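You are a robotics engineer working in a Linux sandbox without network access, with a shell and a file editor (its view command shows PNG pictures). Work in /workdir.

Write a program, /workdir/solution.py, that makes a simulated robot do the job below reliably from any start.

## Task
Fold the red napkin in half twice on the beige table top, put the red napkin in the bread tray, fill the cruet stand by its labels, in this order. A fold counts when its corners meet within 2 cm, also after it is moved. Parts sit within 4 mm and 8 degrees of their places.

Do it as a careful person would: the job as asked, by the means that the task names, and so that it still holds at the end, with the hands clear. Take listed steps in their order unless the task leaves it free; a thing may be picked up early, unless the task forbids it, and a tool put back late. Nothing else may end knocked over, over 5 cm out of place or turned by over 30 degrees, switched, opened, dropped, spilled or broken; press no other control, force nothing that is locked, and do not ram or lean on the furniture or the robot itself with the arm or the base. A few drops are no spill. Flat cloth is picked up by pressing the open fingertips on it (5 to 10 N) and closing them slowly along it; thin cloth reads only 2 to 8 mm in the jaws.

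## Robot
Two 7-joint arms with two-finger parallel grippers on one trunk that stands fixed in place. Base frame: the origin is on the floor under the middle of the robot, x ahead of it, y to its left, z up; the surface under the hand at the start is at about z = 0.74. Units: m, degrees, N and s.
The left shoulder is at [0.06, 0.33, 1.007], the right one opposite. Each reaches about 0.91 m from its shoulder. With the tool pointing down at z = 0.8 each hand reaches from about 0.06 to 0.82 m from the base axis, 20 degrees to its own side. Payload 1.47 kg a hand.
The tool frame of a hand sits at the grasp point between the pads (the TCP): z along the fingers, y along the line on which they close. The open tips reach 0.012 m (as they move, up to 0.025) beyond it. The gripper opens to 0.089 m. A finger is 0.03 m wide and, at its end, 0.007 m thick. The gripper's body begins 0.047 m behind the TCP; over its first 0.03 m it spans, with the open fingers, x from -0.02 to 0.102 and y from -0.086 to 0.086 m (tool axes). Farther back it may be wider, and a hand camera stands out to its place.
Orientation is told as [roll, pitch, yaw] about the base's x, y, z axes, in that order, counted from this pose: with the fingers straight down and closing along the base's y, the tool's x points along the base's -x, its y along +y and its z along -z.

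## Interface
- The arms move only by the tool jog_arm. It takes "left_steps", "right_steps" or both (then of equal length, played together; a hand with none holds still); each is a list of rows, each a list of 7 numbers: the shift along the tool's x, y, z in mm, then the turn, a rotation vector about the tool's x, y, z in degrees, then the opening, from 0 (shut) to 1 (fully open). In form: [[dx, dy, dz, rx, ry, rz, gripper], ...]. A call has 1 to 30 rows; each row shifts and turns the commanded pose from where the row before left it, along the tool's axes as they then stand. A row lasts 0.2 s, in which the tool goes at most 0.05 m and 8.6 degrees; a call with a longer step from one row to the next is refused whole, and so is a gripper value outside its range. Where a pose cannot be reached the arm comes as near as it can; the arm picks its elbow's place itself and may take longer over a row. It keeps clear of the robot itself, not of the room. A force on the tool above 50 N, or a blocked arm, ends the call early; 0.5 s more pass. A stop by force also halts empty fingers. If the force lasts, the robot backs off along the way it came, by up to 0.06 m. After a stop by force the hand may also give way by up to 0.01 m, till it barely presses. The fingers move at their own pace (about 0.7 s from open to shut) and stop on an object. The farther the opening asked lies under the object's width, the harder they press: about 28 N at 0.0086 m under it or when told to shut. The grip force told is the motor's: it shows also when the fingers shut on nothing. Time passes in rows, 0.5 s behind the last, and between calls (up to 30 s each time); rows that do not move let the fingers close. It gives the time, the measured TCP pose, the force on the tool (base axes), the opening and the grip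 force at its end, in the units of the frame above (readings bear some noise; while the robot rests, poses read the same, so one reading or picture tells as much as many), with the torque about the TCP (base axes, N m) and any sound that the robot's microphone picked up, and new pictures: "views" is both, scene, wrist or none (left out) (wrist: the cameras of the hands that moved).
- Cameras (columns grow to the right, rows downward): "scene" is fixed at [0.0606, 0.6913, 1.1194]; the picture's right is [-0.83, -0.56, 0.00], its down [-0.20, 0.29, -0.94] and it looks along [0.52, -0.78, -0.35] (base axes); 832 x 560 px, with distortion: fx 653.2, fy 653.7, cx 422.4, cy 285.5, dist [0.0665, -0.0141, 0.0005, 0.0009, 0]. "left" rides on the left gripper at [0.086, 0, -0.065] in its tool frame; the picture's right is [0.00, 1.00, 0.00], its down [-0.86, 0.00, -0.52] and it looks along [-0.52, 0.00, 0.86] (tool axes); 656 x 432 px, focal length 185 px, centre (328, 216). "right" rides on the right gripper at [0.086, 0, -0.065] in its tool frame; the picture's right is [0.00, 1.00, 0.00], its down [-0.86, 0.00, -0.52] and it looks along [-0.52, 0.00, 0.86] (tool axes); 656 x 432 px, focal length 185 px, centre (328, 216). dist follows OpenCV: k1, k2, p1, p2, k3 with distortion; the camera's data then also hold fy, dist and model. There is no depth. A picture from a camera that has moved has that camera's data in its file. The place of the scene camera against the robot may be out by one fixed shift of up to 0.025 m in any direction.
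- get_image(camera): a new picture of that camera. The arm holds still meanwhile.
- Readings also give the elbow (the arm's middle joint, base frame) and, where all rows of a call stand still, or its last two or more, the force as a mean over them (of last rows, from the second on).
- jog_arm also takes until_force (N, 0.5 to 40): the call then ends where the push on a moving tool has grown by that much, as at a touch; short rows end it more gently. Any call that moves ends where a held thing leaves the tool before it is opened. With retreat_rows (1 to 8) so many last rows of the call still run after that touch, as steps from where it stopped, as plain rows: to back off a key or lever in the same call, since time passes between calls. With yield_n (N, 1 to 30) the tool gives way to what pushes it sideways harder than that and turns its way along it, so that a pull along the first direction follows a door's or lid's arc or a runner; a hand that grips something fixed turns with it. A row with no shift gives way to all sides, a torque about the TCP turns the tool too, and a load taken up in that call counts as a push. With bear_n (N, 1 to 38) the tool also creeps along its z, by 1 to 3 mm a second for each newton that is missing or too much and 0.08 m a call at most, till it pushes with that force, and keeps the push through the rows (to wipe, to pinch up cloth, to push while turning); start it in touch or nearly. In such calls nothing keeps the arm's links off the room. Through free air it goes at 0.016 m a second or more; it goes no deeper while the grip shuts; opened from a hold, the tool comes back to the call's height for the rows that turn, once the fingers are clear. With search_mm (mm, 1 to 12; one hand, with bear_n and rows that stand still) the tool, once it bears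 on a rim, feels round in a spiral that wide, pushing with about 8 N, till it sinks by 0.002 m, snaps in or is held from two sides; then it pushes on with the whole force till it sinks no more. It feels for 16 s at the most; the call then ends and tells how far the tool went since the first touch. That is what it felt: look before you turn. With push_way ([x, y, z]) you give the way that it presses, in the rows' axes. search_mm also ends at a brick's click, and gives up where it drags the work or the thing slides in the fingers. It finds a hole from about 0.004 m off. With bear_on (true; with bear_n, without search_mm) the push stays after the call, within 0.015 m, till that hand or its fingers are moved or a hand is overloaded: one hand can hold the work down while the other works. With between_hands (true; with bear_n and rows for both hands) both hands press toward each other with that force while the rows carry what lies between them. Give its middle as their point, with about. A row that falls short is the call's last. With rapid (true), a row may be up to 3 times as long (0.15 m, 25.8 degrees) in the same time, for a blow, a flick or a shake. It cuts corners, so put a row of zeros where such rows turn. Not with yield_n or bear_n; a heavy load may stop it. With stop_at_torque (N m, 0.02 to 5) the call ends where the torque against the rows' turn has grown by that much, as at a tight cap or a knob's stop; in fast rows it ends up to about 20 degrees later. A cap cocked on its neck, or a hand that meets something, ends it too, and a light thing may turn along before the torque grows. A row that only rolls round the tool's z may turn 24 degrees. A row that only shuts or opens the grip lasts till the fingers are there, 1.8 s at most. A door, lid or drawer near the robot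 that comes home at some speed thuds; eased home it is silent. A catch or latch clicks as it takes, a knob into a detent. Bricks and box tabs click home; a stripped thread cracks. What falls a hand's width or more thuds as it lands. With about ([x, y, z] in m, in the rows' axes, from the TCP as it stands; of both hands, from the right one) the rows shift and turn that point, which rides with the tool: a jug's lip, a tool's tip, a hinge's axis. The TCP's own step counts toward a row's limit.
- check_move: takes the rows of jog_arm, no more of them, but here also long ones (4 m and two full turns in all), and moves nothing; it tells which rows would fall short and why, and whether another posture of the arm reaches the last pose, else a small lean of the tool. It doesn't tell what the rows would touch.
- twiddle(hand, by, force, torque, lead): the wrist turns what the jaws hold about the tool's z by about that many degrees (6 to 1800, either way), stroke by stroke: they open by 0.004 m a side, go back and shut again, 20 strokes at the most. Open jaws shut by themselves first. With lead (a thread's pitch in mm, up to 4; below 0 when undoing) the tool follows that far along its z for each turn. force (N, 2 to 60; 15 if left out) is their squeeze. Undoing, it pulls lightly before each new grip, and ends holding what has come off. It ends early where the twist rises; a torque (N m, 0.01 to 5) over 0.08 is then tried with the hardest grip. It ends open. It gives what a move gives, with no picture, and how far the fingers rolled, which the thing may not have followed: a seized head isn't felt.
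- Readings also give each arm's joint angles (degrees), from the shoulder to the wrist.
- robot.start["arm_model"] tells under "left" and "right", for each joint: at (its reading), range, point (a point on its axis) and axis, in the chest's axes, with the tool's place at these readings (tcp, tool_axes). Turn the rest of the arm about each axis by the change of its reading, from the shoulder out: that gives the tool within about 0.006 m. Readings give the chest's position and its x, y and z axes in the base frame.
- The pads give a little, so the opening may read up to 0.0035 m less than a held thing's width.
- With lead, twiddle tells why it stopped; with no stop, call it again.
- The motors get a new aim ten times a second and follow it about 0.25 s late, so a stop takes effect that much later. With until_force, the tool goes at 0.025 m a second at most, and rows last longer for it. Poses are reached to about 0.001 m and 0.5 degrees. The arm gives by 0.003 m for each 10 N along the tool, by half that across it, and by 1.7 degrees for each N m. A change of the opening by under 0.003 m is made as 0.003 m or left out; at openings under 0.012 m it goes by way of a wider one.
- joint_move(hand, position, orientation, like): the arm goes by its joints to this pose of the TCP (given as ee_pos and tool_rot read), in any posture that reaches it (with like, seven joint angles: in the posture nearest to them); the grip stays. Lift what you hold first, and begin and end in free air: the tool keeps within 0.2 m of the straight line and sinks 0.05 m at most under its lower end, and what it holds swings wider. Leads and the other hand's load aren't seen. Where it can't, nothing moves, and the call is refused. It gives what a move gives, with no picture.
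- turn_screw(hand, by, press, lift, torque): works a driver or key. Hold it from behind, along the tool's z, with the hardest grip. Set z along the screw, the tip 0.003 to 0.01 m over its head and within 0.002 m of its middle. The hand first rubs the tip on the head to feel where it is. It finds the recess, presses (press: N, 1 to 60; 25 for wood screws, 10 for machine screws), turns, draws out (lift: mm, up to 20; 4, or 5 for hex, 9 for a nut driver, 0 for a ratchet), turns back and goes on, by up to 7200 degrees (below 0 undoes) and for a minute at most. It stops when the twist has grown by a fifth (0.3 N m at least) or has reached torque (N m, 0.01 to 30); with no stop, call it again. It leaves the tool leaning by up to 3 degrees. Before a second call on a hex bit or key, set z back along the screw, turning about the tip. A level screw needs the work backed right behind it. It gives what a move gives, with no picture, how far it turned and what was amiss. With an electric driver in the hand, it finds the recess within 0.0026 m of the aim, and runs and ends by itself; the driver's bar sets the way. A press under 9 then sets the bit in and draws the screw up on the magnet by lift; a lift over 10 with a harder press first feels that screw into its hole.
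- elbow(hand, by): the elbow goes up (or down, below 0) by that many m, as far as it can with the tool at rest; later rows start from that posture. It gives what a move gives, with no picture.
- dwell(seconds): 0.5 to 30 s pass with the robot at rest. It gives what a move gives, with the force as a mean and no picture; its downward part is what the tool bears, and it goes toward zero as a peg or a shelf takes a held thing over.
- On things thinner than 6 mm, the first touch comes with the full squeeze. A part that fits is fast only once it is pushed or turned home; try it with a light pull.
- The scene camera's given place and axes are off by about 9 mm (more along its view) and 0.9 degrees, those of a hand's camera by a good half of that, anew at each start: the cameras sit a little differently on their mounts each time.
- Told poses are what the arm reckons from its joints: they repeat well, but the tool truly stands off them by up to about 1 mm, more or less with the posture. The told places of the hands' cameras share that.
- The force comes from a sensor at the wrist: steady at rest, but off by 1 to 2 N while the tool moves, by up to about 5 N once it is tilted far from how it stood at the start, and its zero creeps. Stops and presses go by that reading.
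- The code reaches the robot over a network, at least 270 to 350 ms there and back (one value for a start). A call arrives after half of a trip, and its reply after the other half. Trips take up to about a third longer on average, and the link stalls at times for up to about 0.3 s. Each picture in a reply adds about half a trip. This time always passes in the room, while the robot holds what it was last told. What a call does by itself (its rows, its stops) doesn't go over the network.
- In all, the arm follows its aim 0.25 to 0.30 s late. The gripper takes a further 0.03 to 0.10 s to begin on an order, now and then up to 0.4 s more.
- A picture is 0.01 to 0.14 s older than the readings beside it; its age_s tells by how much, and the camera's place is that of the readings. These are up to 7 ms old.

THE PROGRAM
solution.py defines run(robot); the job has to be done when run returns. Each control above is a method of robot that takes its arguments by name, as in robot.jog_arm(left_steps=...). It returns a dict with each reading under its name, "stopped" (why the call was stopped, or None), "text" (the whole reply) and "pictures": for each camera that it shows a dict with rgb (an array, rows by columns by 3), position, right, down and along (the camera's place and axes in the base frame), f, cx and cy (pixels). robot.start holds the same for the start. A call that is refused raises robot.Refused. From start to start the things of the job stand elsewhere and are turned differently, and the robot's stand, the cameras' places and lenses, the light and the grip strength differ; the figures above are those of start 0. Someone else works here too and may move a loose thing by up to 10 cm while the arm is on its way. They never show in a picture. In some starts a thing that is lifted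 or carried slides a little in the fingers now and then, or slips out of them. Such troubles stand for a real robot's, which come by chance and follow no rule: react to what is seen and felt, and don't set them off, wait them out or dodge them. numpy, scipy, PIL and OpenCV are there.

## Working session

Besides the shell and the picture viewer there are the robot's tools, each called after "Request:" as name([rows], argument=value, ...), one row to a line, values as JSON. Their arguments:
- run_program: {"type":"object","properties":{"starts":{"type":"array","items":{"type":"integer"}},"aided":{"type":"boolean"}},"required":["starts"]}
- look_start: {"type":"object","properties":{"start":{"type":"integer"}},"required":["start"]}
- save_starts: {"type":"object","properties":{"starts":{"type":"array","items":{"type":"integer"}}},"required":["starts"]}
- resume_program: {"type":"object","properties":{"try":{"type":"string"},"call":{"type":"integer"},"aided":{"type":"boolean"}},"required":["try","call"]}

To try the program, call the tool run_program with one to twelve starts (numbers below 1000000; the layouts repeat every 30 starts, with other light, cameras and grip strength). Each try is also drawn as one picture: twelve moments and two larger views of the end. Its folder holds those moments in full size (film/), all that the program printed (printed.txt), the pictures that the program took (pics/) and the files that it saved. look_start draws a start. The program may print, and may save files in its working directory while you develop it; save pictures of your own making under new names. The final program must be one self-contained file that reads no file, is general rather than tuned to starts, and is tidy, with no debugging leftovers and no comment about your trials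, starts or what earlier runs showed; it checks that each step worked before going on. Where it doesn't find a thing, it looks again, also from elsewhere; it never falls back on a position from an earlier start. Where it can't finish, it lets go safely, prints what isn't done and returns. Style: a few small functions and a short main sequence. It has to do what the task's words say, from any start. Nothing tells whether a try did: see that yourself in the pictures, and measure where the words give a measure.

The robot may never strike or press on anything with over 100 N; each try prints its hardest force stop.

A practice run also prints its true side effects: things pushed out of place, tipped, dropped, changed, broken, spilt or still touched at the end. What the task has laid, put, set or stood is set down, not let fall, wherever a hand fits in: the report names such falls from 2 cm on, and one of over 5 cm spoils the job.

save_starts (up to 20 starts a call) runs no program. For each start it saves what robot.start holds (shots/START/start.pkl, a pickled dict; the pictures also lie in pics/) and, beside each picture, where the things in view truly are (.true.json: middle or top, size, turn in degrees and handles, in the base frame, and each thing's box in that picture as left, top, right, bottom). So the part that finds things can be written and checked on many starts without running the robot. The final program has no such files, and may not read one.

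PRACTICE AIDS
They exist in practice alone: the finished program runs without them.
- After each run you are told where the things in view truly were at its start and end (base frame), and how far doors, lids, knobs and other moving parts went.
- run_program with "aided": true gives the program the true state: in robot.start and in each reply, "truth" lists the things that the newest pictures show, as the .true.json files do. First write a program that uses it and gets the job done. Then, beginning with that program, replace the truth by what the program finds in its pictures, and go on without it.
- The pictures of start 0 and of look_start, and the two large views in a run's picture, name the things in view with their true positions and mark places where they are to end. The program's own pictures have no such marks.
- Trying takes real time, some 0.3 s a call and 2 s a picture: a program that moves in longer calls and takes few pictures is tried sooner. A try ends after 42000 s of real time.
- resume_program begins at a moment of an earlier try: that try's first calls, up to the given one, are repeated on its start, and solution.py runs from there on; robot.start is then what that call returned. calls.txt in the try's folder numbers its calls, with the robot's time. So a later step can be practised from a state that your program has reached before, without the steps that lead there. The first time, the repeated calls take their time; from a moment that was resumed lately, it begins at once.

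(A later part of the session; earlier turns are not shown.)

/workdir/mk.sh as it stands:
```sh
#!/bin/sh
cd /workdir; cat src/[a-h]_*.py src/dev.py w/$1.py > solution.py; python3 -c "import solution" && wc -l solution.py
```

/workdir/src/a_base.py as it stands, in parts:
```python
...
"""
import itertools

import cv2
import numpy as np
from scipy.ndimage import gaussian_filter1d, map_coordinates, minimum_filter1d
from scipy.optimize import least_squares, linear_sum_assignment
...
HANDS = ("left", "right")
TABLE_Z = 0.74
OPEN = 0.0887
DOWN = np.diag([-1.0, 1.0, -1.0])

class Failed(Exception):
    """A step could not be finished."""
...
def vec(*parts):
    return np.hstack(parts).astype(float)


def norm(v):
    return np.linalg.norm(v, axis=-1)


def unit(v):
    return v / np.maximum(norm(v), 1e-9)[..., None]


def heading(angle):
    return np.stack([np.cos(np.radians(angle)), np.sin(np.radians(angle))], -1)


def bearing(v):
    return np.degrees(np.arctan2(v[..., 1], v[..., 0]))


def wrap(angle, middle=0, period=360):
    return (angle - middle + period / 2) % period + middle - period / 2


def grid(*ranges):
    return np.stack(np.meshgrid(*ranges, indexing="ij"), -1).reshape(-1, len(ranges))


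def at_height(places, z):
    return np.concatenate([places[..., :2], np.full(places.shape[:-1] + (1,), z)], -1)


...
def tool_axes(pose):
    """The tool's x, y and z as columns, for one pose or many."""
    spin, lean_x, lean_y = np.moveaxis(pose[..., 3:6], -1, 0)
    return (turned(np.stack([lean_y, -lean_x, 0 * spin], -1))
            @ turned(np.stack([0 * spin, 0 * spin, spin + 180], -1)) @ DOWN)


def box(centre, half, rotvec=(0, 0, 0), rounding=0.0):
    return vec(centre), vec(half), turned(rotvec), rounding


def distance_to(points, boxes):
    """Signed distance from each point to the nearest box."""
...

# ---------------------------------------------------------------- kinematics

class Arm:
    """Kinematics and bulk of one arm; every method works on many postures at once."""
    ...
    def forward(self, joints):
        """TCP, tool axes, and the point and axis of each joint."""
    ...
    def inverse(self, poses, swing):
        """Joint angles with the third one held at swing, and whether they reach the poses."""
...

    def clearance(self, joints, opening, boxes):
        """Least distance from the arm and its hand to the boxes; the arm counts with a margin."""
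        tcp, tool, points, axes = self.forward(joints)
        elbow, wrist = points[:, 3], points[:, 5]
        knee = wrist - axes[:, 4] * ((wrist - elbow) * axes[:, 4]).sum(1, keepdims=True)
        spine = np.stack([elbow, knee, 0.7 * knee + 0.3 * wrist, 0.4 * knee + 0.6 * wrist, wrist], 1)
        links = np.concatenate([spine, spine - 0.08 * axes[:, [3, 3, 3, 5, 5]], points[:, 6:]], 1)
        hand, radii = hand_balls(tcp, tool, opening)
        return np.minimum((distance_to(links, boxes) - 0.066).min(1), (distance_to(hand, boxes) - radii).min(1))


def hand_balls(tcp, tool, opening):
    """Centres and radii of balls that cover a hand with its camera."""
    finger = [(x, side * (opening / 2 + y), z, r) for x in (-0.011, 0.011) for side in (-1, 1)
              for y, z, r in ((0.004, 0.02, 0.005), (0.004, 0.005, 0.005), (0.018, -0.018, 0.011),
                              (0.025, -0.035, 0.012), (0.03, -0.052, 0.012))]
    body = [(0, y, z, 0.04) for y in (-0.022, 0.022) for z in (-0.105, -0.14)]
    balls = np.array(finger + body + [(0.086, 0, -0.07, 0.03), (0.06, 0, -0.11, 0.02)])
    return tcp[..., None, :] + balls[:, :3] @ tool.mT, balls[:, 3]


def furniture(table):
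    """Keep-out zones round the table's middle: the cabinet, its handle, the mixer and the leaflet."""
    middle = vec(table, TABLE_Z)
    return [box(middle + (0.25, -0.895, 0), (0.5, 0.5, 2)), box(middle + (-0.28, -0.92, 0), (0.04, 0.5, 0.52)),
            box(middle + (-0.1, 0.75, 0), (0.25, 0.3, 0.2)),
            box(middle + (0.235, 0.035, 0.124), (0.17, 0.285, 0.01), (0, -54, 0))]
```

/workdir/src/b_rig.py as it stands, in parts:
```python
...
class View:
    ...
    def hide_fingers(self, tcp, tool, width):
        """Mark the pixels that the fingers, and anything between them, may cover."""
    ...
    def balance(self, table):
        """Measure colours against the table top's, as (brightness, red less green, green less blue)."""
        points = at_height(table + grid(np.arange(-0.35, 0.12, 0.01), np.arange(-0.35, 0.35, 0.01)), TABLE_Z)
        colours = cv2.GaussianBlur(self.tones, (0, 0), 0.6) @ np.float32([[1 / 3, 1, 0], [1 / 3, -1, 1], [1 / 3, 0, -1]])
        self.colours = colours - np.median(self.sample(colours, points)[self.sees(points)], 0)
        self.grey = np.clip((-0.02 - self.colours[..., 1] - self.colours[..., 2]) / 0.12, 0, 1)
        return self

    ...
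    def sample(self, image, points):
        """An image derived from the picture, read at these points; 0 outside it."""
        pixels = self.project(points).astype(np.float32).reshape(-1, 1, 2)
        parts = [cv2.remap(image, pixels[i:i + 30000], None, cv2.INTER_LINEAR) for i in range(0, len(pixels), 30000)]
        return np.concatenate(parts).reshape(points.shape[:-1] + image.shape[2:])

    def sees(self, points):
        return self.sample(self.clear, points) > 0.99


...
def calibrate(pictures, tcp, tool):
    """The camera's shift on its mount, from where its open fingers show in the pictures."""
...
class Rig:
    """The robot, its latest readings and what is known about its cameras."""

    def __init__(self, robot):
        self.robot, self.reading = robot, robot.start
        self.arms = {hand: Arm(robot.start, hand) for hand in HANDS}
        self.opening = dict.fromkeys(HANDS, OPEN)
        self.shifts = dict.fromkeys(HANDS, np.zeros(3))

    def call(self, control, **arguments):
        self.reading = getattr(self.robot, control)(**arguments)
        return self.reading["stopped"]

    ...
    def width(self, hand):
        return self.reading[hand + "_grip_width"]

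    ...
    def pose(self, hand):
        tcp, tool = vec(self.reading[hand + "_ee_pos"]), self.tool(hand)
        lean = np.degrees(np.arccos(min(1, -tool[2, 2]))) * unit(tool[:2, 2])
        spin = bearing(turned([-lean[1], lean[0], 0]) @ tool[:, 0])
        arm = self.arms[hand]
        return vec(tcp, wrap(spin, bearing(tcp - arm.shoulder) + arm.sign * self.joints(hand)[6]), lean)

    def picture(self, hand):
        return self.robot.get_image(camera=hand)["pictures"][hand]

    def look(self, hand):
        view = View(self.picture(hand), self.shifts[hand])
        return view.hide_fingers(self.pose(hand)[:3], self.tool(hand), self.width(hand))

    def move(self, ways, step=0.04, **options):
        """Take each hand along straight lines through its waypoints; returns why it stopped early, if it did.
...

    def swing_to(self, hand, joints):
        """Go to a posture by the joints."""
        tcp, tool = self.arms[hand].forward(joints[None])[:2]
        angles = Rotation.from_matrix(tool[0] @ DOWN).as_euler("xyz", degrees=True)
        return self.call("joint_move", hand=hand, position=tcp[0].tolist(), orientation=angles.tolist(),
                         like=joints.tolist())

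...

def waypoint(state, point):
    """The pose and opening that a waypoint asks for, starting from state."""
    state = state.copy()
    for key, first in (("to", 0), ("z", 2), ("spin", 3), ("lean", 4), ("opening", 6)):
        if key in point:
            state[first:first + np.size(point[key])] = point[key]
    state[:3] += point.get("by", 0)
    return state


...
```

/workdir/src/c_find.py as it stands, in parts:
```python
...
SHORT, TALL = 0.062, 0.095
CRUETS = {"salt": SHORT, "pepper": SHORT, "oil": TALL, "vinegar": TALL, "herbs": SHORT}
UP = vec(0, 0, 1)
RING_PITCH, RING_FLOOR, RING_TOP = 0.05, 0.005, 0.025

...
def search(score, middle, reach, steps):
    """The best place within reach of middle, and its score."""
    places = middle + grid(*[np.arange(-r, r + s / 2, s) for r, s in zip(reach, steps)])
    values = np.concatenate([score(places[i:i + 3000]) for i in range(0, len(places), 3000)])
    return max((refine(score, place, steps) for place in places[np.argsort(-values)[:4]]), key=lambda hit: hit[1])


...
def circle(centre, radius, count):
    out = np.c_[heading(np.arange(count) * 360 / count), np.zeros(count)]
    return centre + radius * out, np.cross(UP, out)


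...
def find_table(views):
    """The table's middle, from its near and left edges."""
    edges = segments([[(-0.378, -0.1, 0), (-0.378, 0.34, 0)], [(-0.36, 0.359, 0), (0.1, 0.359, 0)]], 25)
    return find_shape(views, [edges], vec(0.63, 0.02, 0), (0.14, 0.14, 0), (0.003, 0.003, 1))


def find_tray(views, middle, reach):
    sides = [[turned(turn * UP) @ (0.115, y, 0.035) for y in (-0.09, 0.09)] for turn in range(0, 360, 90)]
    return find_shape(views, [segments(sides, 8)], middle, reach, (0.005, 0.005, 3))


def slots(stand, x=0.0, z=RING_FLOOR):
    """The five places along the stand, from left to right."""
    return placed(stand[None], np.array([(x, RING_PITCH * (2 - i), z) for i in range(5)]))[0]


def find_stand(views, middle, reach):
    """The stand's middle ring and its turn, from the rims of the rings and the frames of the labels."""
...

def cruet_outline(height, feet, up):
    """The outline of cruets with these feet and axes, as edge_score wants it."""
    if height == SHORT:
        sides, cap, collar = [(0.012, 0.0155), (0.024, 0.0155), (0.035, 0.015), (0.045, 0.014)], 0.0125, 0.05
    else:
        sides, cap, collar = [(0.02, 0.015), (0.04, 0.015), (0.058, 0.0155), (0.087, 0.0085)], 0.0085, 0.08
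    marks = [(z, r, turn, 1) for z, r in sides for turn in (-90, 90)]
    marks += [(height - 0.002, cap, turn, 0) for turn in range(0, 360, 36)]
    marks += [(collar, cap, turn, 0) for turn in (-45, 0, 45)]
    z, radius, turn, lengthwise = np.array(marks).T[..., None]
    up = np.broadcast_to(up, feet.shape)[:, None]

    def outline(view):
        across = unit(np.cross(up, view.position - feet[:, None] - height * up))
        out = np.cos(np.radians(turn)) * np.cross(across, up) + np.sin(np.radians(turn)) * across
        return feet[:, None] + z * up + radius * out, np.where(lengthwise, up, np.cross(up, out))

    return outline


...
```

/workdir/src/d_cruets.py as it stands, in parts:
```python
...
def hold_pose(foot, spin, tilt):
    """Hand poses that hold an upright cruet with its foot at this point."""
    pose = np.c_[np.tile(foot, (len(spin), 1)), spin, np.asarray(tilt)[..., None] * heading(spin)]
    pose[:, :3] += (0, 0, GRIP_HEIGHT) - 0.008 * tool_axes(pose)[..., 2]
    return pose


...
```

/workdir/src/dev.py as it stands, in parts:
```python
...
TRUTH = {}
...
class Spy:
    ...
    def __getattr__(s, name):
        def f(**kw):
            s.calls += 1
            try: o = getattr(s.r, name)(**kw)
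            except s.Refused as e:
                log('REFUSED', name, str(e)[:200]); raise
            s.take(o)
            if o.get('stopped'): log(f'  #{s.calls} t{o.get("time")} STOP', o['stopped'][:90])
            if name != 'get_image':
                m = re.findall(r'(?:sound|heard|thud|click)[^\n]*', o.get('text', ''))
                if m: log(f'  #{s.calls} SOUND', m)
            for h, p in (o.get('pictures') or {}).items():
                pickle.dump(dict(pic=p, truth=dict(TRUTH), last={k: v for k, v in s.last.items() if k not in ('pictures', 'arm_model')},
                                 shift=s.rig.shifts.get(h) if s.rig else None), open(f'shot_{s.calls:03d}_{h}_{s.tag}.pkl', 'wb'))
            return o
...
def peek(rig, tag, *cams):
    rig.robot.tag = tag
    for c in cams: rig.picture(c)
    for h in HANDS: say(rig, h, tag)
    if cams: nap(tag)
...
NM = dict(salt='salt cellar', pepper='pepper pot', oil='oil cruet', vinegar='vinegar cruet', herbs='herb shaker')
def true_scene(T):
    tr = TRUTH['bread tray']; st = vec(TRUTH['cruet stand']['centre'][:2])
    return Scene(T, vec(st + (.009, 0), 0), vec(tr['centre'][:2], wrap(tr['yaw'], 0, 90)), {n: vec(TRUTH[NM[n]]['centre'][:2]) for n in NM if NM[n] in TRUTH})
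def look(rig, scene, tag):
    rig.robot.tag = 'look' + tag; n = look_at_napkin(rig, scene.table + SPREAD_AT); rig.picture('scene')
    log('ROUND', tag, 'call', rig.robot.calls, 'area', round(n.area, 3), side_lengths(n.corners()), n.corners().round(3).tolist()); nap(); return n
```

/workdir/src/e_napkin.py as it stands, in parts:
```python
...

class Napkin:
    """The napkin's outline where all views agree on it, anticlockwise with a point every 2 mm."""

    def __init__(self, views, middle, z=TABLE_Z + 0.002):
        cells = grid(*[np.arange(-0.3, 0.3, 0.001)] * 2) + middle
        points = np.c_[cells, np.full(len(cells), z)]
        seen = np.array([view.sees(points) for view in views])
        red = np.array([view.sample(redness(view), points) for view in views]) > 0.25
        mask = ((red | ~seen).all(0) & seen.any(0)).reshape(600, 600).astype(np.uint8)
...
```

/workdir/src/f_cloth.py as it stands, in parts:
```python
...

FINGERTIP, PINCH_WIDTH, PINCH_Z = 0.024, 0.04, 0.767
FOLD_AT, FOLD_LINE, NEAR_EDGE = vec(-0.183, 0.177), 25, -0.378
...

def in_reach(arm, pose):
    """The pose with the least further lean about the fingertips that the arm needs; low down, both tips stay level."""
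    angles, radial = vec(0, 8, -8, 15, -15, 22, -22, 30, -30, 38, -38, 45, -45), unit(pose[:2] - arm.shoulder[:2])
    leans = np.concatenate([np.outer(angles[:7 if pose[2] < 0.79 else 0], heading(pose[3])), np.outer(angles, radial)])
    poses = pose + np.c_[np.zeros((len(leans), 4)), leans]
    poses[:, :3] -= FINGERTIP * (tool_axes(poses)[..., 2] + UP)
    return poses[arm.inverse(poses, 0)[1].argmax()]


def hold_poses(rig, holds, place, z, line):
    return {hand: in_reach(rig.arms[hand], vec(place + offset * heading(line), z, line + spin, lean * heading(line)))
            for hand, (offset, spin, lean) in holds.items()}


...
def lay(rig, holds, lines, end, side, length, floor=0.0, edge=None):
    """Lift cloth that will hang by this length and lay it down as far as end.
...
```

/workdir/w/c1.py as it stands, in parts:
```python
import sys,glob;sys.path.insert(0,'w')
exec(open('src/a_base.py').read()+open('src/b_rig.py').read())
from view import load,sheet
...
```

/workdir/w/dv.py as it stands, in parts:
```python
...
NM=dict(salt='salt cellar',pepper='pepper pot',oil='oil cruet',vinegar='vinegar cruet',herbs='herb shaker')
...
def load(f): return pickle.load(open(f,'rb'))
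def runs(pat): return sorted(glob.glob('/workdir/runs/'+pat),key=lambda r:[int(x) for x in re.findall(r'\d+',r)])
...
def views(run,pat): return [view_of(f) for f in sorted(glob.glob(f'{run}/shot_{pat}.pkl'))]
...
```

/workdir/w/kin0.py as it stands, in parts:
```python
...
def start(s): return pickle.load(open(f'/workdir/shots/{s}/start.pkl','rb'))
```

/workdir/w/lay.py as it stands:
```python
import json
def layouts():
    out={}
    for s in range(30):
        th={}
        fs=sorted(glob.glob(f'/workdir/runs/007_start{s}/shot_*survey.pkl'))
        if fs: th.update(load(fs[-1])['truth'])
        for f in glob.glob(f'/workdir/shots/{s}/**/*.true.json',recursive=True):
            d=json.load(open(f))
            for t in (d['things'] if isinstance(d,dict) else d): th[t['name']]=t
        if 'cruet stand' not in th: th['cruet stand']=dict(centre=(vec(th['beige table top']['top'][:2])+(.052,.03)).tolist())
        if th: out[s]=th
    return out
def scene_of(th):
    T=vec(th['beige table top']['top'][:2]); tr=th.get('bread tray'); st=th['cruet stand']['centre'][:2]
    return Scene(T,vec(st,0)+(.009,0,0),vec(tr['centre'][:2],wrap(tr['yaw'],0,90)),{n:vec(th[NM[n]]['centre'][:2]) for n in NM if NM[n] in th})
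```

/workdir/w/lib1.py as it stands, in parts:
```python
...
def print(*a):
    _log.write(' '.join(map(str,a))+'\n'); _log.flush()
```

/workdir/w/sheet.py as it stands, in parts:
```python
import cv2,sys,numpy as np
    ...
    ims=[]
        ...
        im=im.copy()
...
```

```bash
cd /workdir; cp -r src w/src_before_cruets; python3 - <<'E'
import re
def sub(f,a,b,n=1):
    s=open(f).read(); assert a in s,(f,a); open(f,'w').write(s.replace(a,b,n))
# ---- a_base
sub('src/a_base.py','from scipy.ndimage import gaussian_filter1d, map_coordinates, minimum_filter1d','from scipy.ndimage import gaussian_filter1d, map_coordinates, maximum_filter1d, minimum_filter1d')
sub('src/a_base.py','OPEN = 0.0887\nDOWN = np.diag([-1.0, 1.0, -1.0])','OPEN, FINGERTIP = 0.0887, 0.024\nUP, DOWN = np.array([0.0, 0.0, 1.0]), np.diag([-1.0, 1.0, -1.0])')
s=open('src/a_base.py').read()
i=s.index('    def clearance('); j=s.index('def hand_balls')
s=s[:i]+'''    def in_reach(self, pose):
        """The pose with the least further lean about the fingertips that the arm needs; low down, both tips stay level."""
        angles, radial = vec(0, 8, -8, 15, -15, 22, -22, 30, -30, 38, -38, 45, -45), unit(pose[:2] - self.shoulder[:2])
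        leans = np.concatenate([np.outer(angles[:7 if pose[2] < 0.79 else 0], heading(pose[3])), np.outer(angles, radial)])
        poses = pose + np.c_[np.zeros((len(leans), 4)), leans]
        poses[:, :3] -= FINGERTIP * (tool_axes(poses)[..., 2] + UP)
        return poses[self.inverse(poses, 0)[1].argmax()]

    def balls(self, joints, opening=OPEN):
        """Centres and radii of balls that cover the arm, with a margin, and its hand."""
        tcp, tool, points, axes = self.forward(joints)
        elbow, wrist = points[:, 3], points[:, 5]
        knee = wrist - axes[:, 4] * ((wrist - elbow) * axes[:, 4]).sum(1, keepdims=True)
        spine = np.stack([elbow, knee, 0.7 * knee + 0.3 * wrist, 0.4 * knee + 0.6 * wrist, wrist], 1)
        links = np.concatenate([spine, spine - 0.08 * axes[:, [3, 3, 3, 5, 5]], points[:, 6:]], 1)
        hand, radii = hand_balls(tcp, tool, opening)
        return np.concatenate([links, hand], 1), np.r_[np.full(links.shape[1], 0.066), radii]

    def clearance(self, joints, opening, boxes):
        return room_for(*self.balls(joints, opening), boxes)

    def route(self, start, goal, boxes):
        """Postures that lead to goal: straight there, or by way of others where that gives more room."""
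        stops = np.array([start, goal, np.r_[goal[:6], start[6]], np.r_[start[:6], goal[6]]]
                         + [vec(base, *FOLDED[1:]) for base in (start[0], FOLDED[0])]
                         + [vec(40, -15, 0, 120, 0, 75, roll) for roll in (start[6], goal[6])])
        legs = np.linspace(stops[:, None] + 0 * stops, stops + 0 * stops[:, None], 12)
        lack = np.maximum(0.02 - self.clearance(legs.reshape(-1, 7), OPEN, boxes), 0).reshape(legs.shape[:3])
        cost = 1 + np.abs(legs[-1] - legs[0]).max(-1) / 90 + 10 * lack.sum(0) + 300 * np.maximum(np.diff(lack, axis=0), 0).sum(0)
        ways = [(0, *between, 1) for count in range(3) for between in itertools.permutations(range(2, len(stops)), count)]
        return stops[list(min(ways, key=lambda way: cost[way[:-1], way[1:]].sum())[1:])]


'''+s[j:]
s=s.replace('''# ---------------------------------------------------------------- kinematics
''','''def room_for(centres, radii, boxes):
    """Least distance from a set of balls to the boxes."""
    return (distance_to(centres, boxes) - radii).min(-1)


# ---------------------------------------------------------------- kinematics

FOLDED = vec(30, -45, 0, 90, 0, 135, 90)

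''')
open('src/a_base.py','w').write(s)
# ---- b_rig
s=open('src/b_rig.py').read()
i=s.index('    def swing_to('); j=s.index('def waypoint')
s=s[:i]+'''    def swing(self, hand, joints, halvings=2):
        """Go straight to a posture by the joints, in shorter legs if the robot refuses."""
        tcp, tool = self.arms[hand].forward(joints[None])[:2]
        angles = Rotation.from_matrix(tool[0] @ DOWN).as_euler("xyz", degrees=True)
        try:
            return self.call("joint_move", hand=hand, position=tcp[0].tolist(), orientation=angles.tolist(),
                             like=joints.tolist())
        except self.robot.Refused:
            if not halvings:
                return "refused"
        return self.swing(hand, (self.joints(hand) + joints) / 2, halvings - 1) or self.swing(hand, joints, halvings - 1)

    def go_to(self, hand, joints):
        """Bring a raised hand to a posture, round the furniture and the other arm."""
        other = other_hand(hand)
        centres, radii = self.arms[other].balls(self.joints(other)[None])
        boxes = [box(centre, (0, 0, 0), rounding=radius) for centre, radius in zip(centres[0], radii) if radius > 0.025]
        if self.table is not None:
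            boxes += furniture(self.table) + [box(vec(self.table, TABLE_Z), (0.38, 0.36, 0.1))]
        for _ in range(3):
            if np.abs(joints - self.joints(hand)).max() < 3:
                return
            if not any(self.swing(hand, stop) for stop in self.arms[hand].route(self.joints(hand), joints, boxes)):
                return
            self.move({hand: dict(by=(0, 0.03 * np.sign(0.05 - self.pose(hand)[1]), 0.03))})
        raise Failed(f"the {hand} arm finds no way")

    def travel(self, hand, pose):
        """Go to a pose through free air, with the elbow as square as the furniture allows."""
        arm, swings = self.arms[hand], vec(0, -20, -40)
        joints, reached = arm.inverse(np.tile(arm.in_reach(pose), (3, 1)), swings)
        room = np.minimum(arm.clearance(joints, OPEN, [] if self.table is None else furniture(self.table)), 0.03)
        self.go_to(hand, joints[np.where(reached, room + 1e-4 * swings, -1).argmax()])

    def rest(self, hand):
        """Bring a raised hand to its resting place, out of the other one's way."""
        if hand == "left":
            self.travel(hand, vec(0.28, 0.42, 1.1, 20, 0, 0))
        else:
            self.go_to(hand, FOLDED)


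def other_hand(hand):
    return HANDS[hand == "left"]


'''+s[j:]
s=s.replace('''        self.shifts = dict.fromkeys(HANDS, np.zeros(3))
''','''        self.shifts, self.table = dict.fromkeys(HANDS, np.zeros(3)), None
''').replace('''"""The robot, its latest readings and what is known about its cameras."""''','''"""The robot, its latest readings, and what is known about its cameras and the table's place."""''')
s=s.replace('''        return view.hide_fingers(self.pose(hand)[:3], self.tool(hand), self.width(hand))
''','''        view.hide_fingers(self.pose(hand)[:3], self.tool(hand), self.width(hand))
        return view if self.table is None else view.balance(self.table)
''')
s=s.replace('''        self.colours = colours - np.median(self.sample(colours, points)[self.sees(points)], 0)
''','''        self.colours = colours - np.median(self.sample(colours, points)[self.sees(points) | ~self.sees(points).any()], 0)
''')
open('src/b_rig.py','w').write(s)
# ---- c_find
s=open('src/c_find.py').read()
s=s.replace('UP = vec(0, 0, 1)\n','''BODY_COLOURS = {"salt": (-0.14, -0.01, -0.03), "pepper": (-0.85, 0, -0.02), "oil": (-0.5, 0.13, 0.54),
                "vinegar": (-0.75, 0.17, 0.04), "herbs": (-0.68, -0.33, 0.24)}
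LABEL_COLOURS = {"salt": (0.01, -0.05, -0.12), "pepper": (-0.4, -0.05, -0.14), "oil": (-0.38, 0.1, 0.78),
                 "vinegar": (-0.33, 0.09, -0.07), "herbs": (-0.18, -0.22, 0.02)}
''')
i=s.index('def cruet_outline')
s=s[:i]+'''def read_labels(views, stand):
    """Which ring belongs to each cruet, from the colours of the labels."""
    points = slots(stand, -0.0335, 0.004)[:, None] + np.outer(np.linspace(-0.017, 0.017, 9), vec(heading(stand[2] + 90), 0))
    seen = np.concatenate([view.sees(points) for view in views], 1)
    colours = np.concatenate([view.sample(view.colours, points) for view in views], 1)
    misfit = [(likeness(colours, colour) * seen).sum(1) / np.maximum(seen.sum(1), 1) for colour in LABEL_COLOURS.values()]
    return dict(zip(LABEL_COLOURS, linear_sum_assignment(misfit, maximize=True)[1]))


def likeness(colours, colour):
    return np.exp(-0.5 * norm((colours - colour) / (vec(0.33, 0.07, 0.09) + vec(0, 0.2, 0.2) * np.abs(colour))) ** 2)


def mean_over(views, fit):
    """The weighted mean of what fit(view) gives as (values, weights); what few views show counts less."""
    values, weights = np.array([fit(view) for view in views]).swapaxes(0, 1)
    return (values * weights).sum(0) / np.maximum(weights.sum(0), min(len(views), 2))


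def cap_score(views, name, feet, margin):
    """How much a grey disc stands out where the cap of a cruet with its foot at each point would be."""
    radius, ring = 0.0135 if CRUETS[name] == SHORT else 0.0085, circle(0, 1, 10)[0]
    points = feet[:, None] + (CRUETS[name] - 0.004) * UP + np.concatenate([(radius - margin) * ring, (radius + margin) * ring])
    return mean_over(views, lambda view: (view.sample(view.grey, points) @ np.repeat([0.1, -0.1], 10), view.sees(points).all(1)))


def body_score(views, name, feet):
    """How well the colours agree with an upright cruet's; views from straight above show little of it."""
    def fit(view):
        towards = unit(view.position - feet - 0.04 * UP) * (1, 1, 0)
        points = (feet + 0.014 * unit(towards))[:, None] + np.outer(vec(0.32, 0.46, 0.6) * CRUETS[name], UP)
        return (likeness(view.sample(view.colours, points), BODY_COLOURS[name]).mean(1),
                view.sees(points).all(1) * np.clip(4 * norm(towards) - 0.5, 0, 1))

    return mean_over(views, fit)


def find_cruets(views, table, stand):
    """The feet of the cruets that stand upright on the table or in the stand."""
    feet = at_height(table + grid(np.arange(-0.37, 0.22, 0.004), np.arange(-0.35, 0.355, 0.004)), TABLE_Z)
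    feet = np.concatenate([feet[norm(feet[:, None] - slots(stand)).min(1) > 0.032], slots(stand)])
    scores = {name: cap_score(views, name, feet, 0.003) * body_score(views, name, feet) for name in CRUETS}
    found = {}
    while scores:
        name = max(scores, key=lambda name: scores[name].max())
        score = scores.pop(name)
        log('  cruet', name, feet[score.argmax()], round(score.max(), 2))
        if score.max() > 0.25:
            found[name] = feet[score.argmax()]
            scores = {other: score * (norm(feet - found[name]) > 0.028) for other, score in scores.items()}
    return found
'''
open('src/c_find.py','w').write(s)
s=open('src/f_cloth.py').read()
i=s.index('def in_reach'); j=s.index('def hold_poses')
s=s[:i]+s[j:]
s=s.replace('FINGERTIP, PINCH_WIDTH, PINCH_Z = 0.024, 0.04, 0.767','PINCH_WIDTH, PINCH_Z = 0.04, 0.767')
s=re.sub(r'in_reach\((rig\.arms\[hand\]|arm), ',r'\1.in_reach(',s)
open('src/f_cloth.py','w').write(s)
E
cat >> w/dv.py <<'E'
def log(*a):
    if os.environ.get('V'): print(*a)
E
cat > w/v8.py <<'E'
exec(open('w/dv.py').read())
for run in runs('007*'):
    V=views(run,'*survey'); T=V[0].T; tr=V[-1].truth; t0=time.time()
    st,s=find_stand(V,vec(T+(.05,.03),0),(.03,.03,6)); t1=time.time(); ty,s2=find_tray(V,vec(T+(-.19,-.17),0),(.1,.1,45)); t2=time.time()
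    sc={}
    def log(*a): sc[a[1]]=a[3]
    F=find_cruets(V,T,st); t3=time.time()
    print(run[-7:],(st[:2]-tr['cruet stand']['centre'][:2]).round(4),round(s,2),(ty[:2]-tr['bread tray']['centre'][:2]),round(s2,2),list(map(int,read_labels(V,st).values())),' '.join(f"{n[:3]} {sc[n]:.2f} e{1000*norm(F[n][:2]-tr[NM[n]]['centre'][:2]) if n in F else -1:.0f}" for n in NM),np.diff([t0,t1,t2,t3]).round(1))
E
python3 w/v8.py
```

```text
_start0 [0.011 0.005] 0.55 [0.005 0.004] 0.71 [0, 1, 2, 3, 4] sal 0.79 e3 pep 0.73 e3 oil 0.44 e4 vin 0.49 e2 her 0.51 e3 [0.6 2.  2.5]
_start1 [0.009 0.002] 0.69 [0.002 0.001] 0.75 [0, 1, 2, 3, 4] sal 0.55 e1 pep 0.52 e3 oil 0.52 e1 vin 0.53 e3 her 0.63 e2 [0.5 2.  2. ]
_start5 [0.009 0.001] 0.62 [0.003 0.002] 0.76 [0, 1, 2, 3, 4] sal 0.47 e1 pep 0.46 e1 oil 0.34 e1 vin 0.51 e2 her 0.39 e2 [0.5 2.  2. ]
start10 [0.009 0.   ] 0.54 [0.    0.003] 0.73 [0, 1, 2, 3, 4] sal 0.50 e2 pep 0.43 e3 oil 0.38 e3 vin 0.50 e2 her 0.37 e1 [0.5 1.9 2. ]
start12 [ 0.011 -0.   ] 0.6 [0.003 0.001] 0.71 [0, 1, 2, 3, 4] sal 0.43 e4 pep 0.47 e4 oil 0.48 e4 vin 0.58 e2 her 0.53 e6 [0.8 3.1 2.7]
start17 [ 0.009 -0.001] 0.61 [ 0.002 -0.001] 0.75 [0, 1, 2, 3, 4] sal 0.50 e2 pep 0.56 e0 oil 0.45 e2 vin 0.60 e0 her 0.54 e4 [0.5 2.  2.7]
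start19 [0.008 0.003] 0.61 [0.001 0.002] 0.73 [0, 1, 2, 3, 4] sal 0.35 e3 pep 0.48 e3 oil 0.47 e3 vin 0.55 e2 her 0.33 e4 [0.7 2.8 2.8]
start20 [0.009 0.001] 0.63 [0.002 0.   ] 0.77 [0, 1, 2, 3, 4] sal 0.61 e4 pep 0.58 e2 oil 0.55 e2 vin 0.59 e0 her 0.56 e1 [0.5 2.1 2.5]
start22 [0.009 0.002] 0.7 [0.001 0.001] 0.78 [0, 1, 2, 3, 4] sal 0.52 e4 pep 0.59 e2 oil 0.60 e1 vin 0.57 e4 her 0.45 e2 [0.5 2.  2.1]
start25 [0.008 0.002] 0.49 [ 0.003 -0.001] 0.68 [0, 1, 2, 3, 4] sal 0.41 e2 pep 0.53 e3 oil 0.46 e3 vin 0.41 e2 her 0.32 e3 [0.5 2.1 2. ]
start26 [0.011 0.002] 0.52 [0.003 0.001] 0.64 [0, 1, 2, 3, 4] sal 0.52 e1 pep 0.31 e3 oil 0.50 e2 vin 0.53 e2 her 0.38 e4 [0.6 2.4 2.2]
start27 [0.01  0.003] 0.58 [0.002 0.   ] 0.65 [0, 1, 2, 3, 4] sal 0.51 e1 pep 0.44 e1 oil 0.44 e3 vin 0.46 e1 her 0.52 e1 [0.5 2.7 2. ]
```

```bash
cd /workdir; git mv 2>/dev/null; mv src/e_napkin.py src/d_napkin.py; rm src/d_cruets.py; cat > src/e_cruets.py <<'E'


# ---------------------------------------------------------------- the scene

class Scene:
    """Where things were last seen: the stand and the tray as (x, y, turn), the cruets by their feet."""

    def __init__(self, views, table):
        self.table = table
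        for reach in (0.03, 0.12):
            self.stand, stand_fit = find_stand(views, vec(table + (0.05, 0.03), 0), (reach, reach, 8))
            if stand_fit > 0.42:
                break
        self.tray, tray_fit = find_tray(views, vec(table + (-0.19, -0.15), 0), (0.1, 0.12, 45))
        self.tray[2] = wrap(self.tray[2], 0, 90)
        self.rings, self.cruets = read_labels(views, self.stand), find_cruets(views, table, self.stand)
        self.cloth = cloth_box(views, table)
        self.sure = stand_fit > 0.35 and tray_fit > 0.4
        log('SCENE', self.stand, round(stand_fit, 2), self.tray, round(tray_fit, 2), list(map(int, self.rings.values()))); compare(self)

    def slot(self, name):
        return slots(self.stand)[self.rings[name]]

    def waiting(self):
        """The cruets that are not in their rings."""
        return [name for name in CRUETS if name not in self.cruets or norm(self.cruets[name] - self.slot(name)) > 0.02]

    def obstacles(self, *but):
        things = {name: box(foot, (0.004, 0.004, CRUETS[name] - 0.01), rounding=0.013) for name, foot in self.cruets.items()}
        things["rings"] = box(vec(self.stand[:2], TABLE_Z), (0.022, 0.122, RING_TOP), (0, 0, self.stand[2]))
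        things["plate"] = box(slots(self.stand, -0.009, 0)[2], (0.034, 0.128, 0.004), (0, 0, self.stand[2]))
        things["tray"] = box(vec(self.tray[:2], TABLE_Z), (0.1, 0.1, 0.018), (0, 0, self.tray[2]), 0.018)
        return furniture(self.table) + [thing for name, thing in things.items() if name not in but]


def find_bearings(rig):
    """Calibrate both hands' cameras and find the table."""
    first = {hand: rig.robot.start["pictures"][hand] for hand in HANDS}
    for y in (0.22, 0.3, 0.14):
        rig.travel("left", vec(0.4, y, 1.1, 90, 0, 0))
        rig.shifts["left"] = calibrate([first["left"], rig.picture("left")], rig.pose("left")[:3], rig.tool("left"))
        table, fit = find_table([rig.look("left")])
        log('TABLE', table, round(fit, 2), TRUTH.get('beige table top', {}).get('top'))
        if fit > 0.4:
            break
    else:
        raise Failed("the table is not in sight")
    rig.table = table[:2]
    rig.travel("right", vec(rig.table + (-0.07, 0), 1.0, -90, 0, 0))
    rig.shifts["right"] = calibrate([first["right"], rig.picture("right")], rig.pose("right")[:3], rig.tool("right"))


def survey(rig):
    """Look the table over with both hands, and again from elsewhere if something is not found."""
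    views = []
    rig.robot.tag = f'survey{rig.robot.calls}'
    for x, stations in ((-0.07, [(0.25, 0), (0.12, -0.1), (0, -0.19)]), (-0.17, [(0.05, -0.15), (0.25, 0.03)])):
        for station in stations:
            poses = {hand: arm.in_reach(vec(rig.table + (x, y), 1.0, 90 * arm.sign, 0, 0))
                     for (hand, arm), y in zip(rig.arms.items(), station)}
            for hand in () if views else sorted(HANDS, key=lambda hand: rig.pose(hand)[2]):
                rig.travel(hand, poses[hand])
            rig.move({hand: dict(to=poses[hand], opening=OPEN) for hand in HANDS})
            views += [rig.look(hand) for hand in HANDS]
        scene = Scene(views, rig.table)
        if scene.sure and len(scene.cruets) == len(CRUETS):
            break
    if not scene.sure:
        raise Failed("the cruet stand or the bread tray is not in sight")
    return scene


# ---------------------------------------------------------------- moving cruets

GRIP_HEIGHT, LOOK_Z, TRAVEL_Z, WIDE, LOOSE = 0.047, 0.87, 0.93, 0.046, 0.040
Carry = namedtuple("Carry", "merit name hand tilt posture pick_spin place_spin")


def hold_pose(foot, spin, tilt):
    """Hand poses that hold an upright cruet with its foot at this point."""
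    spin = np.asarray(spin)[..., None]
    pose = np.concatenate([foot + 0 * spin, spin, tilt * heading(spin[..., 0])], -1)
    pose[..., :3] += GRIP_HEIGHT * UP - 0.008 * tool_axes(pose)[..., 2]
    return pose


def holds_at(arm, foot, tilt, opening, boxes):
    """Spins for holding a cruet there, and by spin and elbow swing their merits and the postures above."""
    offsets, swings = np.arange(-135, 136, 15), [0] if arm.sign > 0 else [0, -20, -40]
    spins, (offset, swing) = bearing(foot[:2] - arm.shoulder[:2]) + offsets, grid(offsets, swings).T
    poses = hold_pose(foot, spins.repeat(len(swings)), tilt)
    (low, low_ok), (high, high_ok) = (arm.inverse(poses + rise * np.eye(6)[2], swing) for rise in (0, TRAVEL_Z - poses[0, 2]))
    room = arm.clearance(np.linspace(low, high, 4).reshape(-1, 7), opening, boxes).reshape(4, -1).min(0)
    merit = np.minimum(room, 0.015) - 1e-4 * abs(tilt) - 1e-5 * np.abs(offset) - 3e-5 * np.abs(swing)
    return spins, np.where(low_ok & high_ok, merit, -1).reshape(len(spins), -1), high.reshape(len(spins), -1, 7)


def plan_carry(rig, scene, name, source, target):
    """The roomiest way for one hand to take a cruet from source to target."""
    plans, boxes = [Carry(-1, name, *[None] * 5)], scene.obstacles(name, "rings", "plate")
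    for (hand, arm), tilt in itertools.product(rig.arms.items(), (0, 15, 28, 40)):
        if norm(np.array([source, target])[:, :2] - arm.shoulder[:2]).max() < 0.73 + 0.004 * tilt and max(plans)[0] < 0.014 - 1e-4 * tilt:
            pick_spins, pick, postures = holds_at(arm, source, tilt, WIDE, boxes)
            place_spins, place, _ = holds_at(arm, target, tilt, LOOSE, boxes)
            merits = (0.9 * np.minimum(pick[:, None], place) + 0.1 * np.maximum(pick[:, None], place)
                      - 1e-5 * np.abs(pick_spins[:, None] - place_spins)[..., None])
            i, j, swing = np.unravel_index(merits.argmax(), merits.shape)
            plans.append(Carry(merits.max(), name, hand, tilt, postures[i, swing], pick_spins[i], place_spins[j]))
    return max(plans)


def plan_parking(rig, scene, name, near, suits):
    """A plan and a target for moving a cruet to a free place that suits, as near to a point as may be."""
    spots = at_height(scene.table + grid(np.arange(-0.335, 0.09, 0.02), np.arange(-0.32, 0.33, 0.02)), TABLE_Z)
    spots = spots[suits(spots)]
    liking = np.minimum(distance_to(spots + 0.015 * UP, scene.obstacles(name) + scene.cloth), 0.055) - 0.04 * norm(spots - near)
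    options = []
    while len(options) < 6 and not any(plan.merit > 0.005 for plan, _ in options):
        spot = spots[liking.argmax()]
        options.append((plan_carry(rig, scene, name, scene.cruets[name], spot), spot))
        liking[norm(spots - spot) < 0.05] = -1
    return max(options, key=lambda option: option[0].merit)


def low_way(arm, scene, plan, source, target, spins):
    """Hand poses that carry a cruet from source to target, round or just over what stands between."""
    share, lifts = np.linspace(0, 1, 14)[:, None], vec(0.016, 0.042, 0.055, 0.085, 0.115)
    bends = at_height(grid(*[np.arange(-0.6, 0.61, 0.15)] * 2), 0)[:, None]
    tracks = source + share * (target - source) + share * (1 - share) * bends
    feet = tracks + lifts[:, None, None, None] * UP
    poses = hold_pose(feet, np.linspace(*spins, 14) + 0 * feet[..., 0], plan.tilt)
    boxes, flat = scene.obstacles(plan.name) + scene.cloth, poses.reshape(-1, 6)
    room = np.minimum(room_for(*hand_balls(flat[:, :3], tool_axes(flat), 0.032), boxes),
                      room_for(feet.reshape(-1, 1, 3) + np.outer((0.01, 0.04), UP), 0.019, boxes)).reshape(poses.shape[:-1])
    level = maximum_filter1d(np.argmax((room > 0.006) | (lifts == lifts[-1])[:, None, None], 0), 3)
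    off_table = (np.abs(tracks - vec(scene.table, TABLE_Z)) > (0.35, 0.34, 1)).any((1, 2))
    cost = (norm(np.diff(tracks, axis=1)) * (0.02 + lifts[level[:, 1:]])).sum(1) + off_table
    ways = [poses[level[k], k, range(14)] for k in np.argsort(cost)[:20]] + [poses[-1, len(bends) // 2]]
    for way in ways:
        joints, reached = arm.inverse(way, plan.posture[2])
        if reached.all() and arm.clearance(joints, 0.032, furniture(scene.table)).min() > 0:
            break
    log('  way', (way[:, 2] - TABLE_Z - GRIP_HEIGHT).round(2))
    return way


def holding(rig, hand):
    return 0.026 < rig.width(hand) < 0.036


def pick_up(rig, scene, plan):
    """Take a close look at a cruet and grip it; returns its foot, or None if it is not there."""
    hand, foot = plan.hand, scene.cruets[plan.name]
    rig.go_to(hand, plan.posture)
    rig.move({hand: dict(to=hold_pose(foot, plan.pick_spin, plan.tilt), z=LOOK_Z, opening=OPEN)})
    rig.robot.tag = plan.name + '-low'
    views = [rig.look(hand)]
    place, fit = search(lambda places: cap_score(views, plan.name, at_height(places, foot[2]), 0.0013),
                        foot[:2], (0.01, 0.01), vec(0.002, 0.002))
    log('  low', round(fit, 2), err(plan.name, place))
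    if fit < 0.45:
        return None
    foot = at_height(place, foot[2])
    pose = hold_pose(foot, plan.pick_spin, plan.tilt)
    if (rig.move({hand: [dict(to=pose[:2], opening=WIDE, rows=2), dict(z=foot[2] + CRUETS[plan.name] + 0.02, rows=2)]})
            or rig.move({hand: dict(to=pose)}, until_force=4)):
        return None
    rig.move({hand: dict(opening=0)})
    return foot if holding(rig, hand) else None


def set_down(rig, hand, pose, in_ring):
    """Lower the held cruet until it stands, feeling for the ring's mouth if it lands on the rim."""
    rig.move({hand: dict(to=pose, by=(0, 0, 0.031 if in_ring else 0.012))}, step=0.02)
    rig.move({hand: dict(to=pose, by=(0, 0, -0.008))}, until_force=3, step=0.003)
    log('  down dz', round(rig.pose(hand)[2] - pose[2], 4), rig.width(hand))
    if in_ring and holding(rig, hand) and rig.pose(hand)[2] > pose[2] + 0.012:
        rig.move({hand: dict(rows=3)}, bear_n=6, search_mm=6, push_way=(rig.tool(hand).T @ -UP).tolist())
        log('  SEARCH dz', round(rig.pose(hand)[2] - pose[2], 4))
    return holding(rig, hand) and rig.pose(hand)[2] < pose[2] + 0.012


def look_at_stand(rig, scene, hand):
    """Find the stand anew from close by, with the hand that is to fill it."""
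    rig.travel(hand, vec(scene.stand[:2] + (-0.1, 0.04 * rig.arms[hand].sign), 0.9, 0, 12, 0))
    rig.robot.tag = 'stand'
    stand, fit = find_stand([rig.look(hand)], scene.stand, (0.015, 0.015, 6))
    log('  stand', stand, round(fit, 2), err('stand', stand[:2] - 0.009 * heading(stand[2])))
    seated = [name for name in CRUETS if name not in scene.waiting()]
    scene.stand = stand
    scene.cruets.update({name: scene.slot(name) for name in seated})
    return fit > 0.3


def move_cruet(rig, scene, plan, spot=None):
    """Carry a cruet to a spot on the table, or else into its ring; tells whether it stands there now."""
    log('MOVE', plan.name, plan.hand, plan.tilt, round(plan.merit, 3), 'spins', round(plan.pick_spin), round(plan.place_spin), spot, 't', rig.reading['time'])
    hand, done = plan.hand, False
    rig.rest(other_hand(hand))
    if spot is None and not look_at_stand(rig, scene, hand):
        return False
    target = scene.slot(plan.name) if spot is None else spot
    if (source := pick_up(rig, scene, plan)) is not None:
        way = low_way(rig.arms[hand], scene, plan, source, target, (plan.pick_spin, plan.place_spin))
        if not rig.move({hand: [dict(to=pose) for pose in way]}, step=0.03):
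            done = set_down(rig, hand, hold_pose(target, plan.place_spin, plan.tilt), spot is None)
        if not done and holding(rig, hand):
            put_back(rig, scene, plan, source)
    rig.move({hand: dict(opening=max(LOOSE, rig.width(hand)))})
    rig.move({hand: [dict(z=LOOK_Z + 0.01, rows=4), dict(z=TRAVEL_Z, opening=OPEN)]})
    scene.cruets[plan.name] = target
    peek(rig, plan.name + '-done', hand); log('  END', done, err(plan.name, target))
    return done


def put_back(rig, scene, plan, source):
    """Return the held cruet to where it came from."""
    pose = hold_pose(source, plan.pick_spin, plan.tilt)
    log('  PUT BACK')
    here = rig.pose(plan.hand)
    way = hold_pose(np.linspace(at_height(here, TABLE_Z), source, 8) + 0.12 * UP, np.linspace(here[3], pose[3], 8), plan.tilt)
    rig.move({plan.hand: [dict(to=stop) for stop in way]}, step=0.03)
    set_down(rig, plan.hand, pose, source[2] > TABLE_Z + 0.002)


def out_of_the_way(scene, name, feet):
    """Whether a cruet there leaves room for working the napkin."""
    zone = box(vec(scene.table + (-0.17, 0.16), TABLE_Z), (0.2, 0.2, 1))
    return distance_to(feet, [zone]) > (0.03 if CRUETS[name] == SHORT else 0.08)


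def make_room(rig, scene):
    """Set aside the cruets that stand where the napkin is to be folded."""
    for _ in range(8):
        options = [plan_parking(rig, scene, name, foot, lambda spots: out_of_the_way(scene, name, spots + (-0.003, 0.01, 0)))
                   for name, foot in scene.cruets.items() if not out_of_the_way(scene, name, foot)]
        plan, spot = max(options, key=lambda option: option[0].merit, default=(None, None))
        if plan is None or plan.merit < -0.004:
            break
        if not move_cruet(rig, scene, plan, spot):
            scene = survey(rig)
    return scene


def next_carry(rig, scene):
    """The next cruet to move, the short ones first; one that no hand can bring to its ring goes to a spot in front."""
    names = sorted((name for name in scene.waiting() if name in scene.cruets), key=CRUETS.get)
    options = []
    for name in names:
        options.append((plan_carry(rig, scene, name, scene.cruets[name], scene.slot(name)), None))
        if options[-1][0].merit < 0.002 and norm(scene.cruets[name][:2] - scene.stand[:2] + (0.15, 0)) > 0.08:
            options.append(plan_parking(rig, scene, name, vec(scene.stand[:2] - (0.15, 0), TABLE_Z), lambda spots: spots[:, 0] < scene.stand[0] - 0.08))
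        if options[-1][0].merit > 0.002:
            break
    plan, spot = max(options, key=lambda option: option[0].merit, default=(None, None))
    if plan is None or plan.merit < -0.006:
        raise Failed("out of sight or reach: " + ", ".join(scene.waiting()))
    return plan, spot


def fill_stand(rig):
    scene = survey(rig)
    for _ in range(20):
        if not scene.waiting():
            return
        if not move_cruet(rig, scene, *next_carry(rig, scene)) or not scene.waiting():
            scene = survey(rig)
    raise Failed("not in the stand: " + ", ".join(scene.waiting()))
E
python3 - <<'E'
def sub(f,a,b,n=1):
    s=open(f).read(); assert a in s,(f,a); open(f,'w').write(s.replace(a,b,n))
sub('src/a_base.py','import itertools\n','import itertools\nfrom collections import namedtuple\n')
sub('src/d_napkin.py','''class Napkin:''','''def cloth_box(views, table):
    """A list with the box round the napkin, if it is in sight."""
    try:
        centre, size, turn = cv2.minAreaRect(np.float32(Napkin(views, table + (-0.15, 0.05)).outline))
    except Failed:
        return []
    return [box(vec(centre, TABLE_Z), vec(size, 0.12) / 2, turn * UP)]


class Napkin:''')
sub('src/e_cruets.py','max(plans)[0] <','max(plan.merit for plan in plans) <')
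sub('src/e_cruets.py','return max(plans)','return max(plans, key=lambda plan: plan.merit)')
sub('src/dev.py','def true_scene(T):','''def err(n, p):
    t = TRUTH.get(NM.get(n, 'cruet stand'))
    return f"err {((vec(p)[:2] - t['centre'][:2]) * 1000).round(1)} tilt {t['tilt']} z {t['foot_top_z']}" if t else ''
def compare(sc):
    if TRUTH: log('  cmp', ' '.join(f"{n}:{1000 * norm(sc.cruets[n][:2] - TRUTH[NM[n]]['centre'][:2]):.0f}" if n in sc.cruets else n + ':MISSING' for n in NM if NM[n] in TRUTH), [n for n in NM if TRUTH.get(NM[n], {}).get('tilt', 0) > 10])
def true_scene(T):''')
E
cat > w/n6.py <<'E'
# dry run of startup routes, parking and filling
exec(open('w/dv.py').read()); exec(open('w/lay.py').read())
import sys
L=layouts()
def mk(th):
    sc=Scene.__new__(Scene); sc.table=vec(th['beige table top']['top'][:2]); tr=th['bread tray']
    sc.stand=vec(th['cruet stand']['centre'][:2],0)+(.009,0,0); sc.tray=vec(tr['centre'][:2],wrap(tr['yaw'],0,90)); sc.rings=dict(zip(CRUETS,range(5)))
    sc.cruets={n:vec(th[NM[n]]['centre'][:2],TABLE_Z) for n in NM}
    c,s,t=cv2.minAreaRect(np.float32(th['red napkin']['corners'])[:,:2].copy()); sc.cloth=[box(vec(c,TABLE_Z),vec(s,.12)/2,t*UP)]; return sc
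class R: pass
def survey(rig): return rig.sc
def move_cruet(rig,sc,plan,spot=None):
    tg=sc.slot(plan.name) if spot is None else spot
    way=low_way(rig.arms[plan.hand],sc,plan,sc.cruets[plan.name],tg,(plan.pick_spin,plan.place_spin)); lift=way[:,2]-TABLE_Z-GRIP_HEIGHT-.008
    rig.out.append(f"{plan.name[:3]}{plan.hand[0].upper()}{plan.tilt}:{1000*plan.merit:.0f}h{100*lift.max():.0f}"+('' if spot is None else '>%d,%d'%tuple(100*(spot[:2]-sc.table)))); sc.cruets[plan.name]=tg; return True
if __name__=='__main__':
  for s in (eval(sys.argv[1]) if len(sys.argv)>1 else L):
    th=L[s]; st=load(f'shots/{s}/start.pkl'); rig=R(); rig.arms={h:Arm(st,h) for h in HANDS}; rig.sc=mk(th); rig.out=[]; t0=time.time()
    make_room(rig,rig.sc); rig.out.append('|'+str([n for n,f in rig.sc.cruets.items() if not out_of_the_way(rig.sc,n,f)]).strip('[]')); rig.sc.cloth=[]
    try: fill_stand(rig)
    except Failed as e: rig.out.append(str(e))
    print(s,rig.sc.table,' '.join(rig.out),round(time.time()-t0))
E
(python3 w/n6.py 'range(15)' > /tmp/a.txt &  python3 w/n6.py 'range(15,30)' > /tmp/b.txt; wait; cat /tmp/a.txt /tmp/b.txt)
```

```text
Traceback (most recent call last):
  File "/workdir/w/n6.py", line 19, in <module>
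    make_room(rig,rig.sc); rig.out.append('|'+str([n for n,f in rig.sc.cruets.items() if not out_of_the_way(rig.sc,n,f)]).strip('[]')); rig.sc.cloth=[]
    ~~~~~~~~~^^^^^^^^^^^^
  File "<string>", line 883, in make_room
  File "/workdir/w/n6.py", line 14, in move_cruet
    way=low_way(rig.arms[plan.hand],sc,plan,sc.cruets[plan.name],tg,(plan.pick_spin,plan.place_spin)); lift=way[:,2]-TABLE_Z-GRIP_HEIGHT-.008
  File "<string>", line 774, in low_way
  File "<string>", line 726, in hold_pose
  File "<string>", line 67, in tool_axes
  File "<string>", line 61, in turned
  File "scipy/spatial/transform/_rotation.pyx", line 1280, in scipy.spatial.transform._rotation.Rotation.from_rotvec
ValueError: Expected `rot_vec` to have shape (3,) or (N, 3), got (5, 81, 14, 3)
Traceback (most recent call last):
  File "/workdir/w/n6.py", line 19, in <module>
    make_room(rig,rig.sc); rig.out.append('|'+str([n for n,f in rig.sc.cruets.items() if not out_of_the_way(rig.sc,n,f)]).strip('[]')); rig.sc.cloth=[]
    ~~~~~~~~~^^^^^^^^^^^^
  File "<string>", line 883, in make_room
  File "/workdir/w/n6.py", line 14, in move_cruet
    way=low_way(rig.arms[plan.hand],sc,plan,sc.cruets[plan.name],tg,(plan.pick_spin,plan.place_spin)); lift=way[:,2]-TABLE_Z-GRIP_HEIGHT-.008
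  File "<string>", line 774, in low_way
  File "<string>", line 726, in hold_pose
  File "<string>", line 67, in tool_axes
  File "<string>", line 61, in turned
  File "scipy/spatial/transform/_rotation.pyx", line 1280, in scipy.spatial.transform._rotation.Rotation.from_rotvec
ValueError: Expected `rot_vec` to have shape (3,) or (N, 3), got (5, 81, 14, 3)
```

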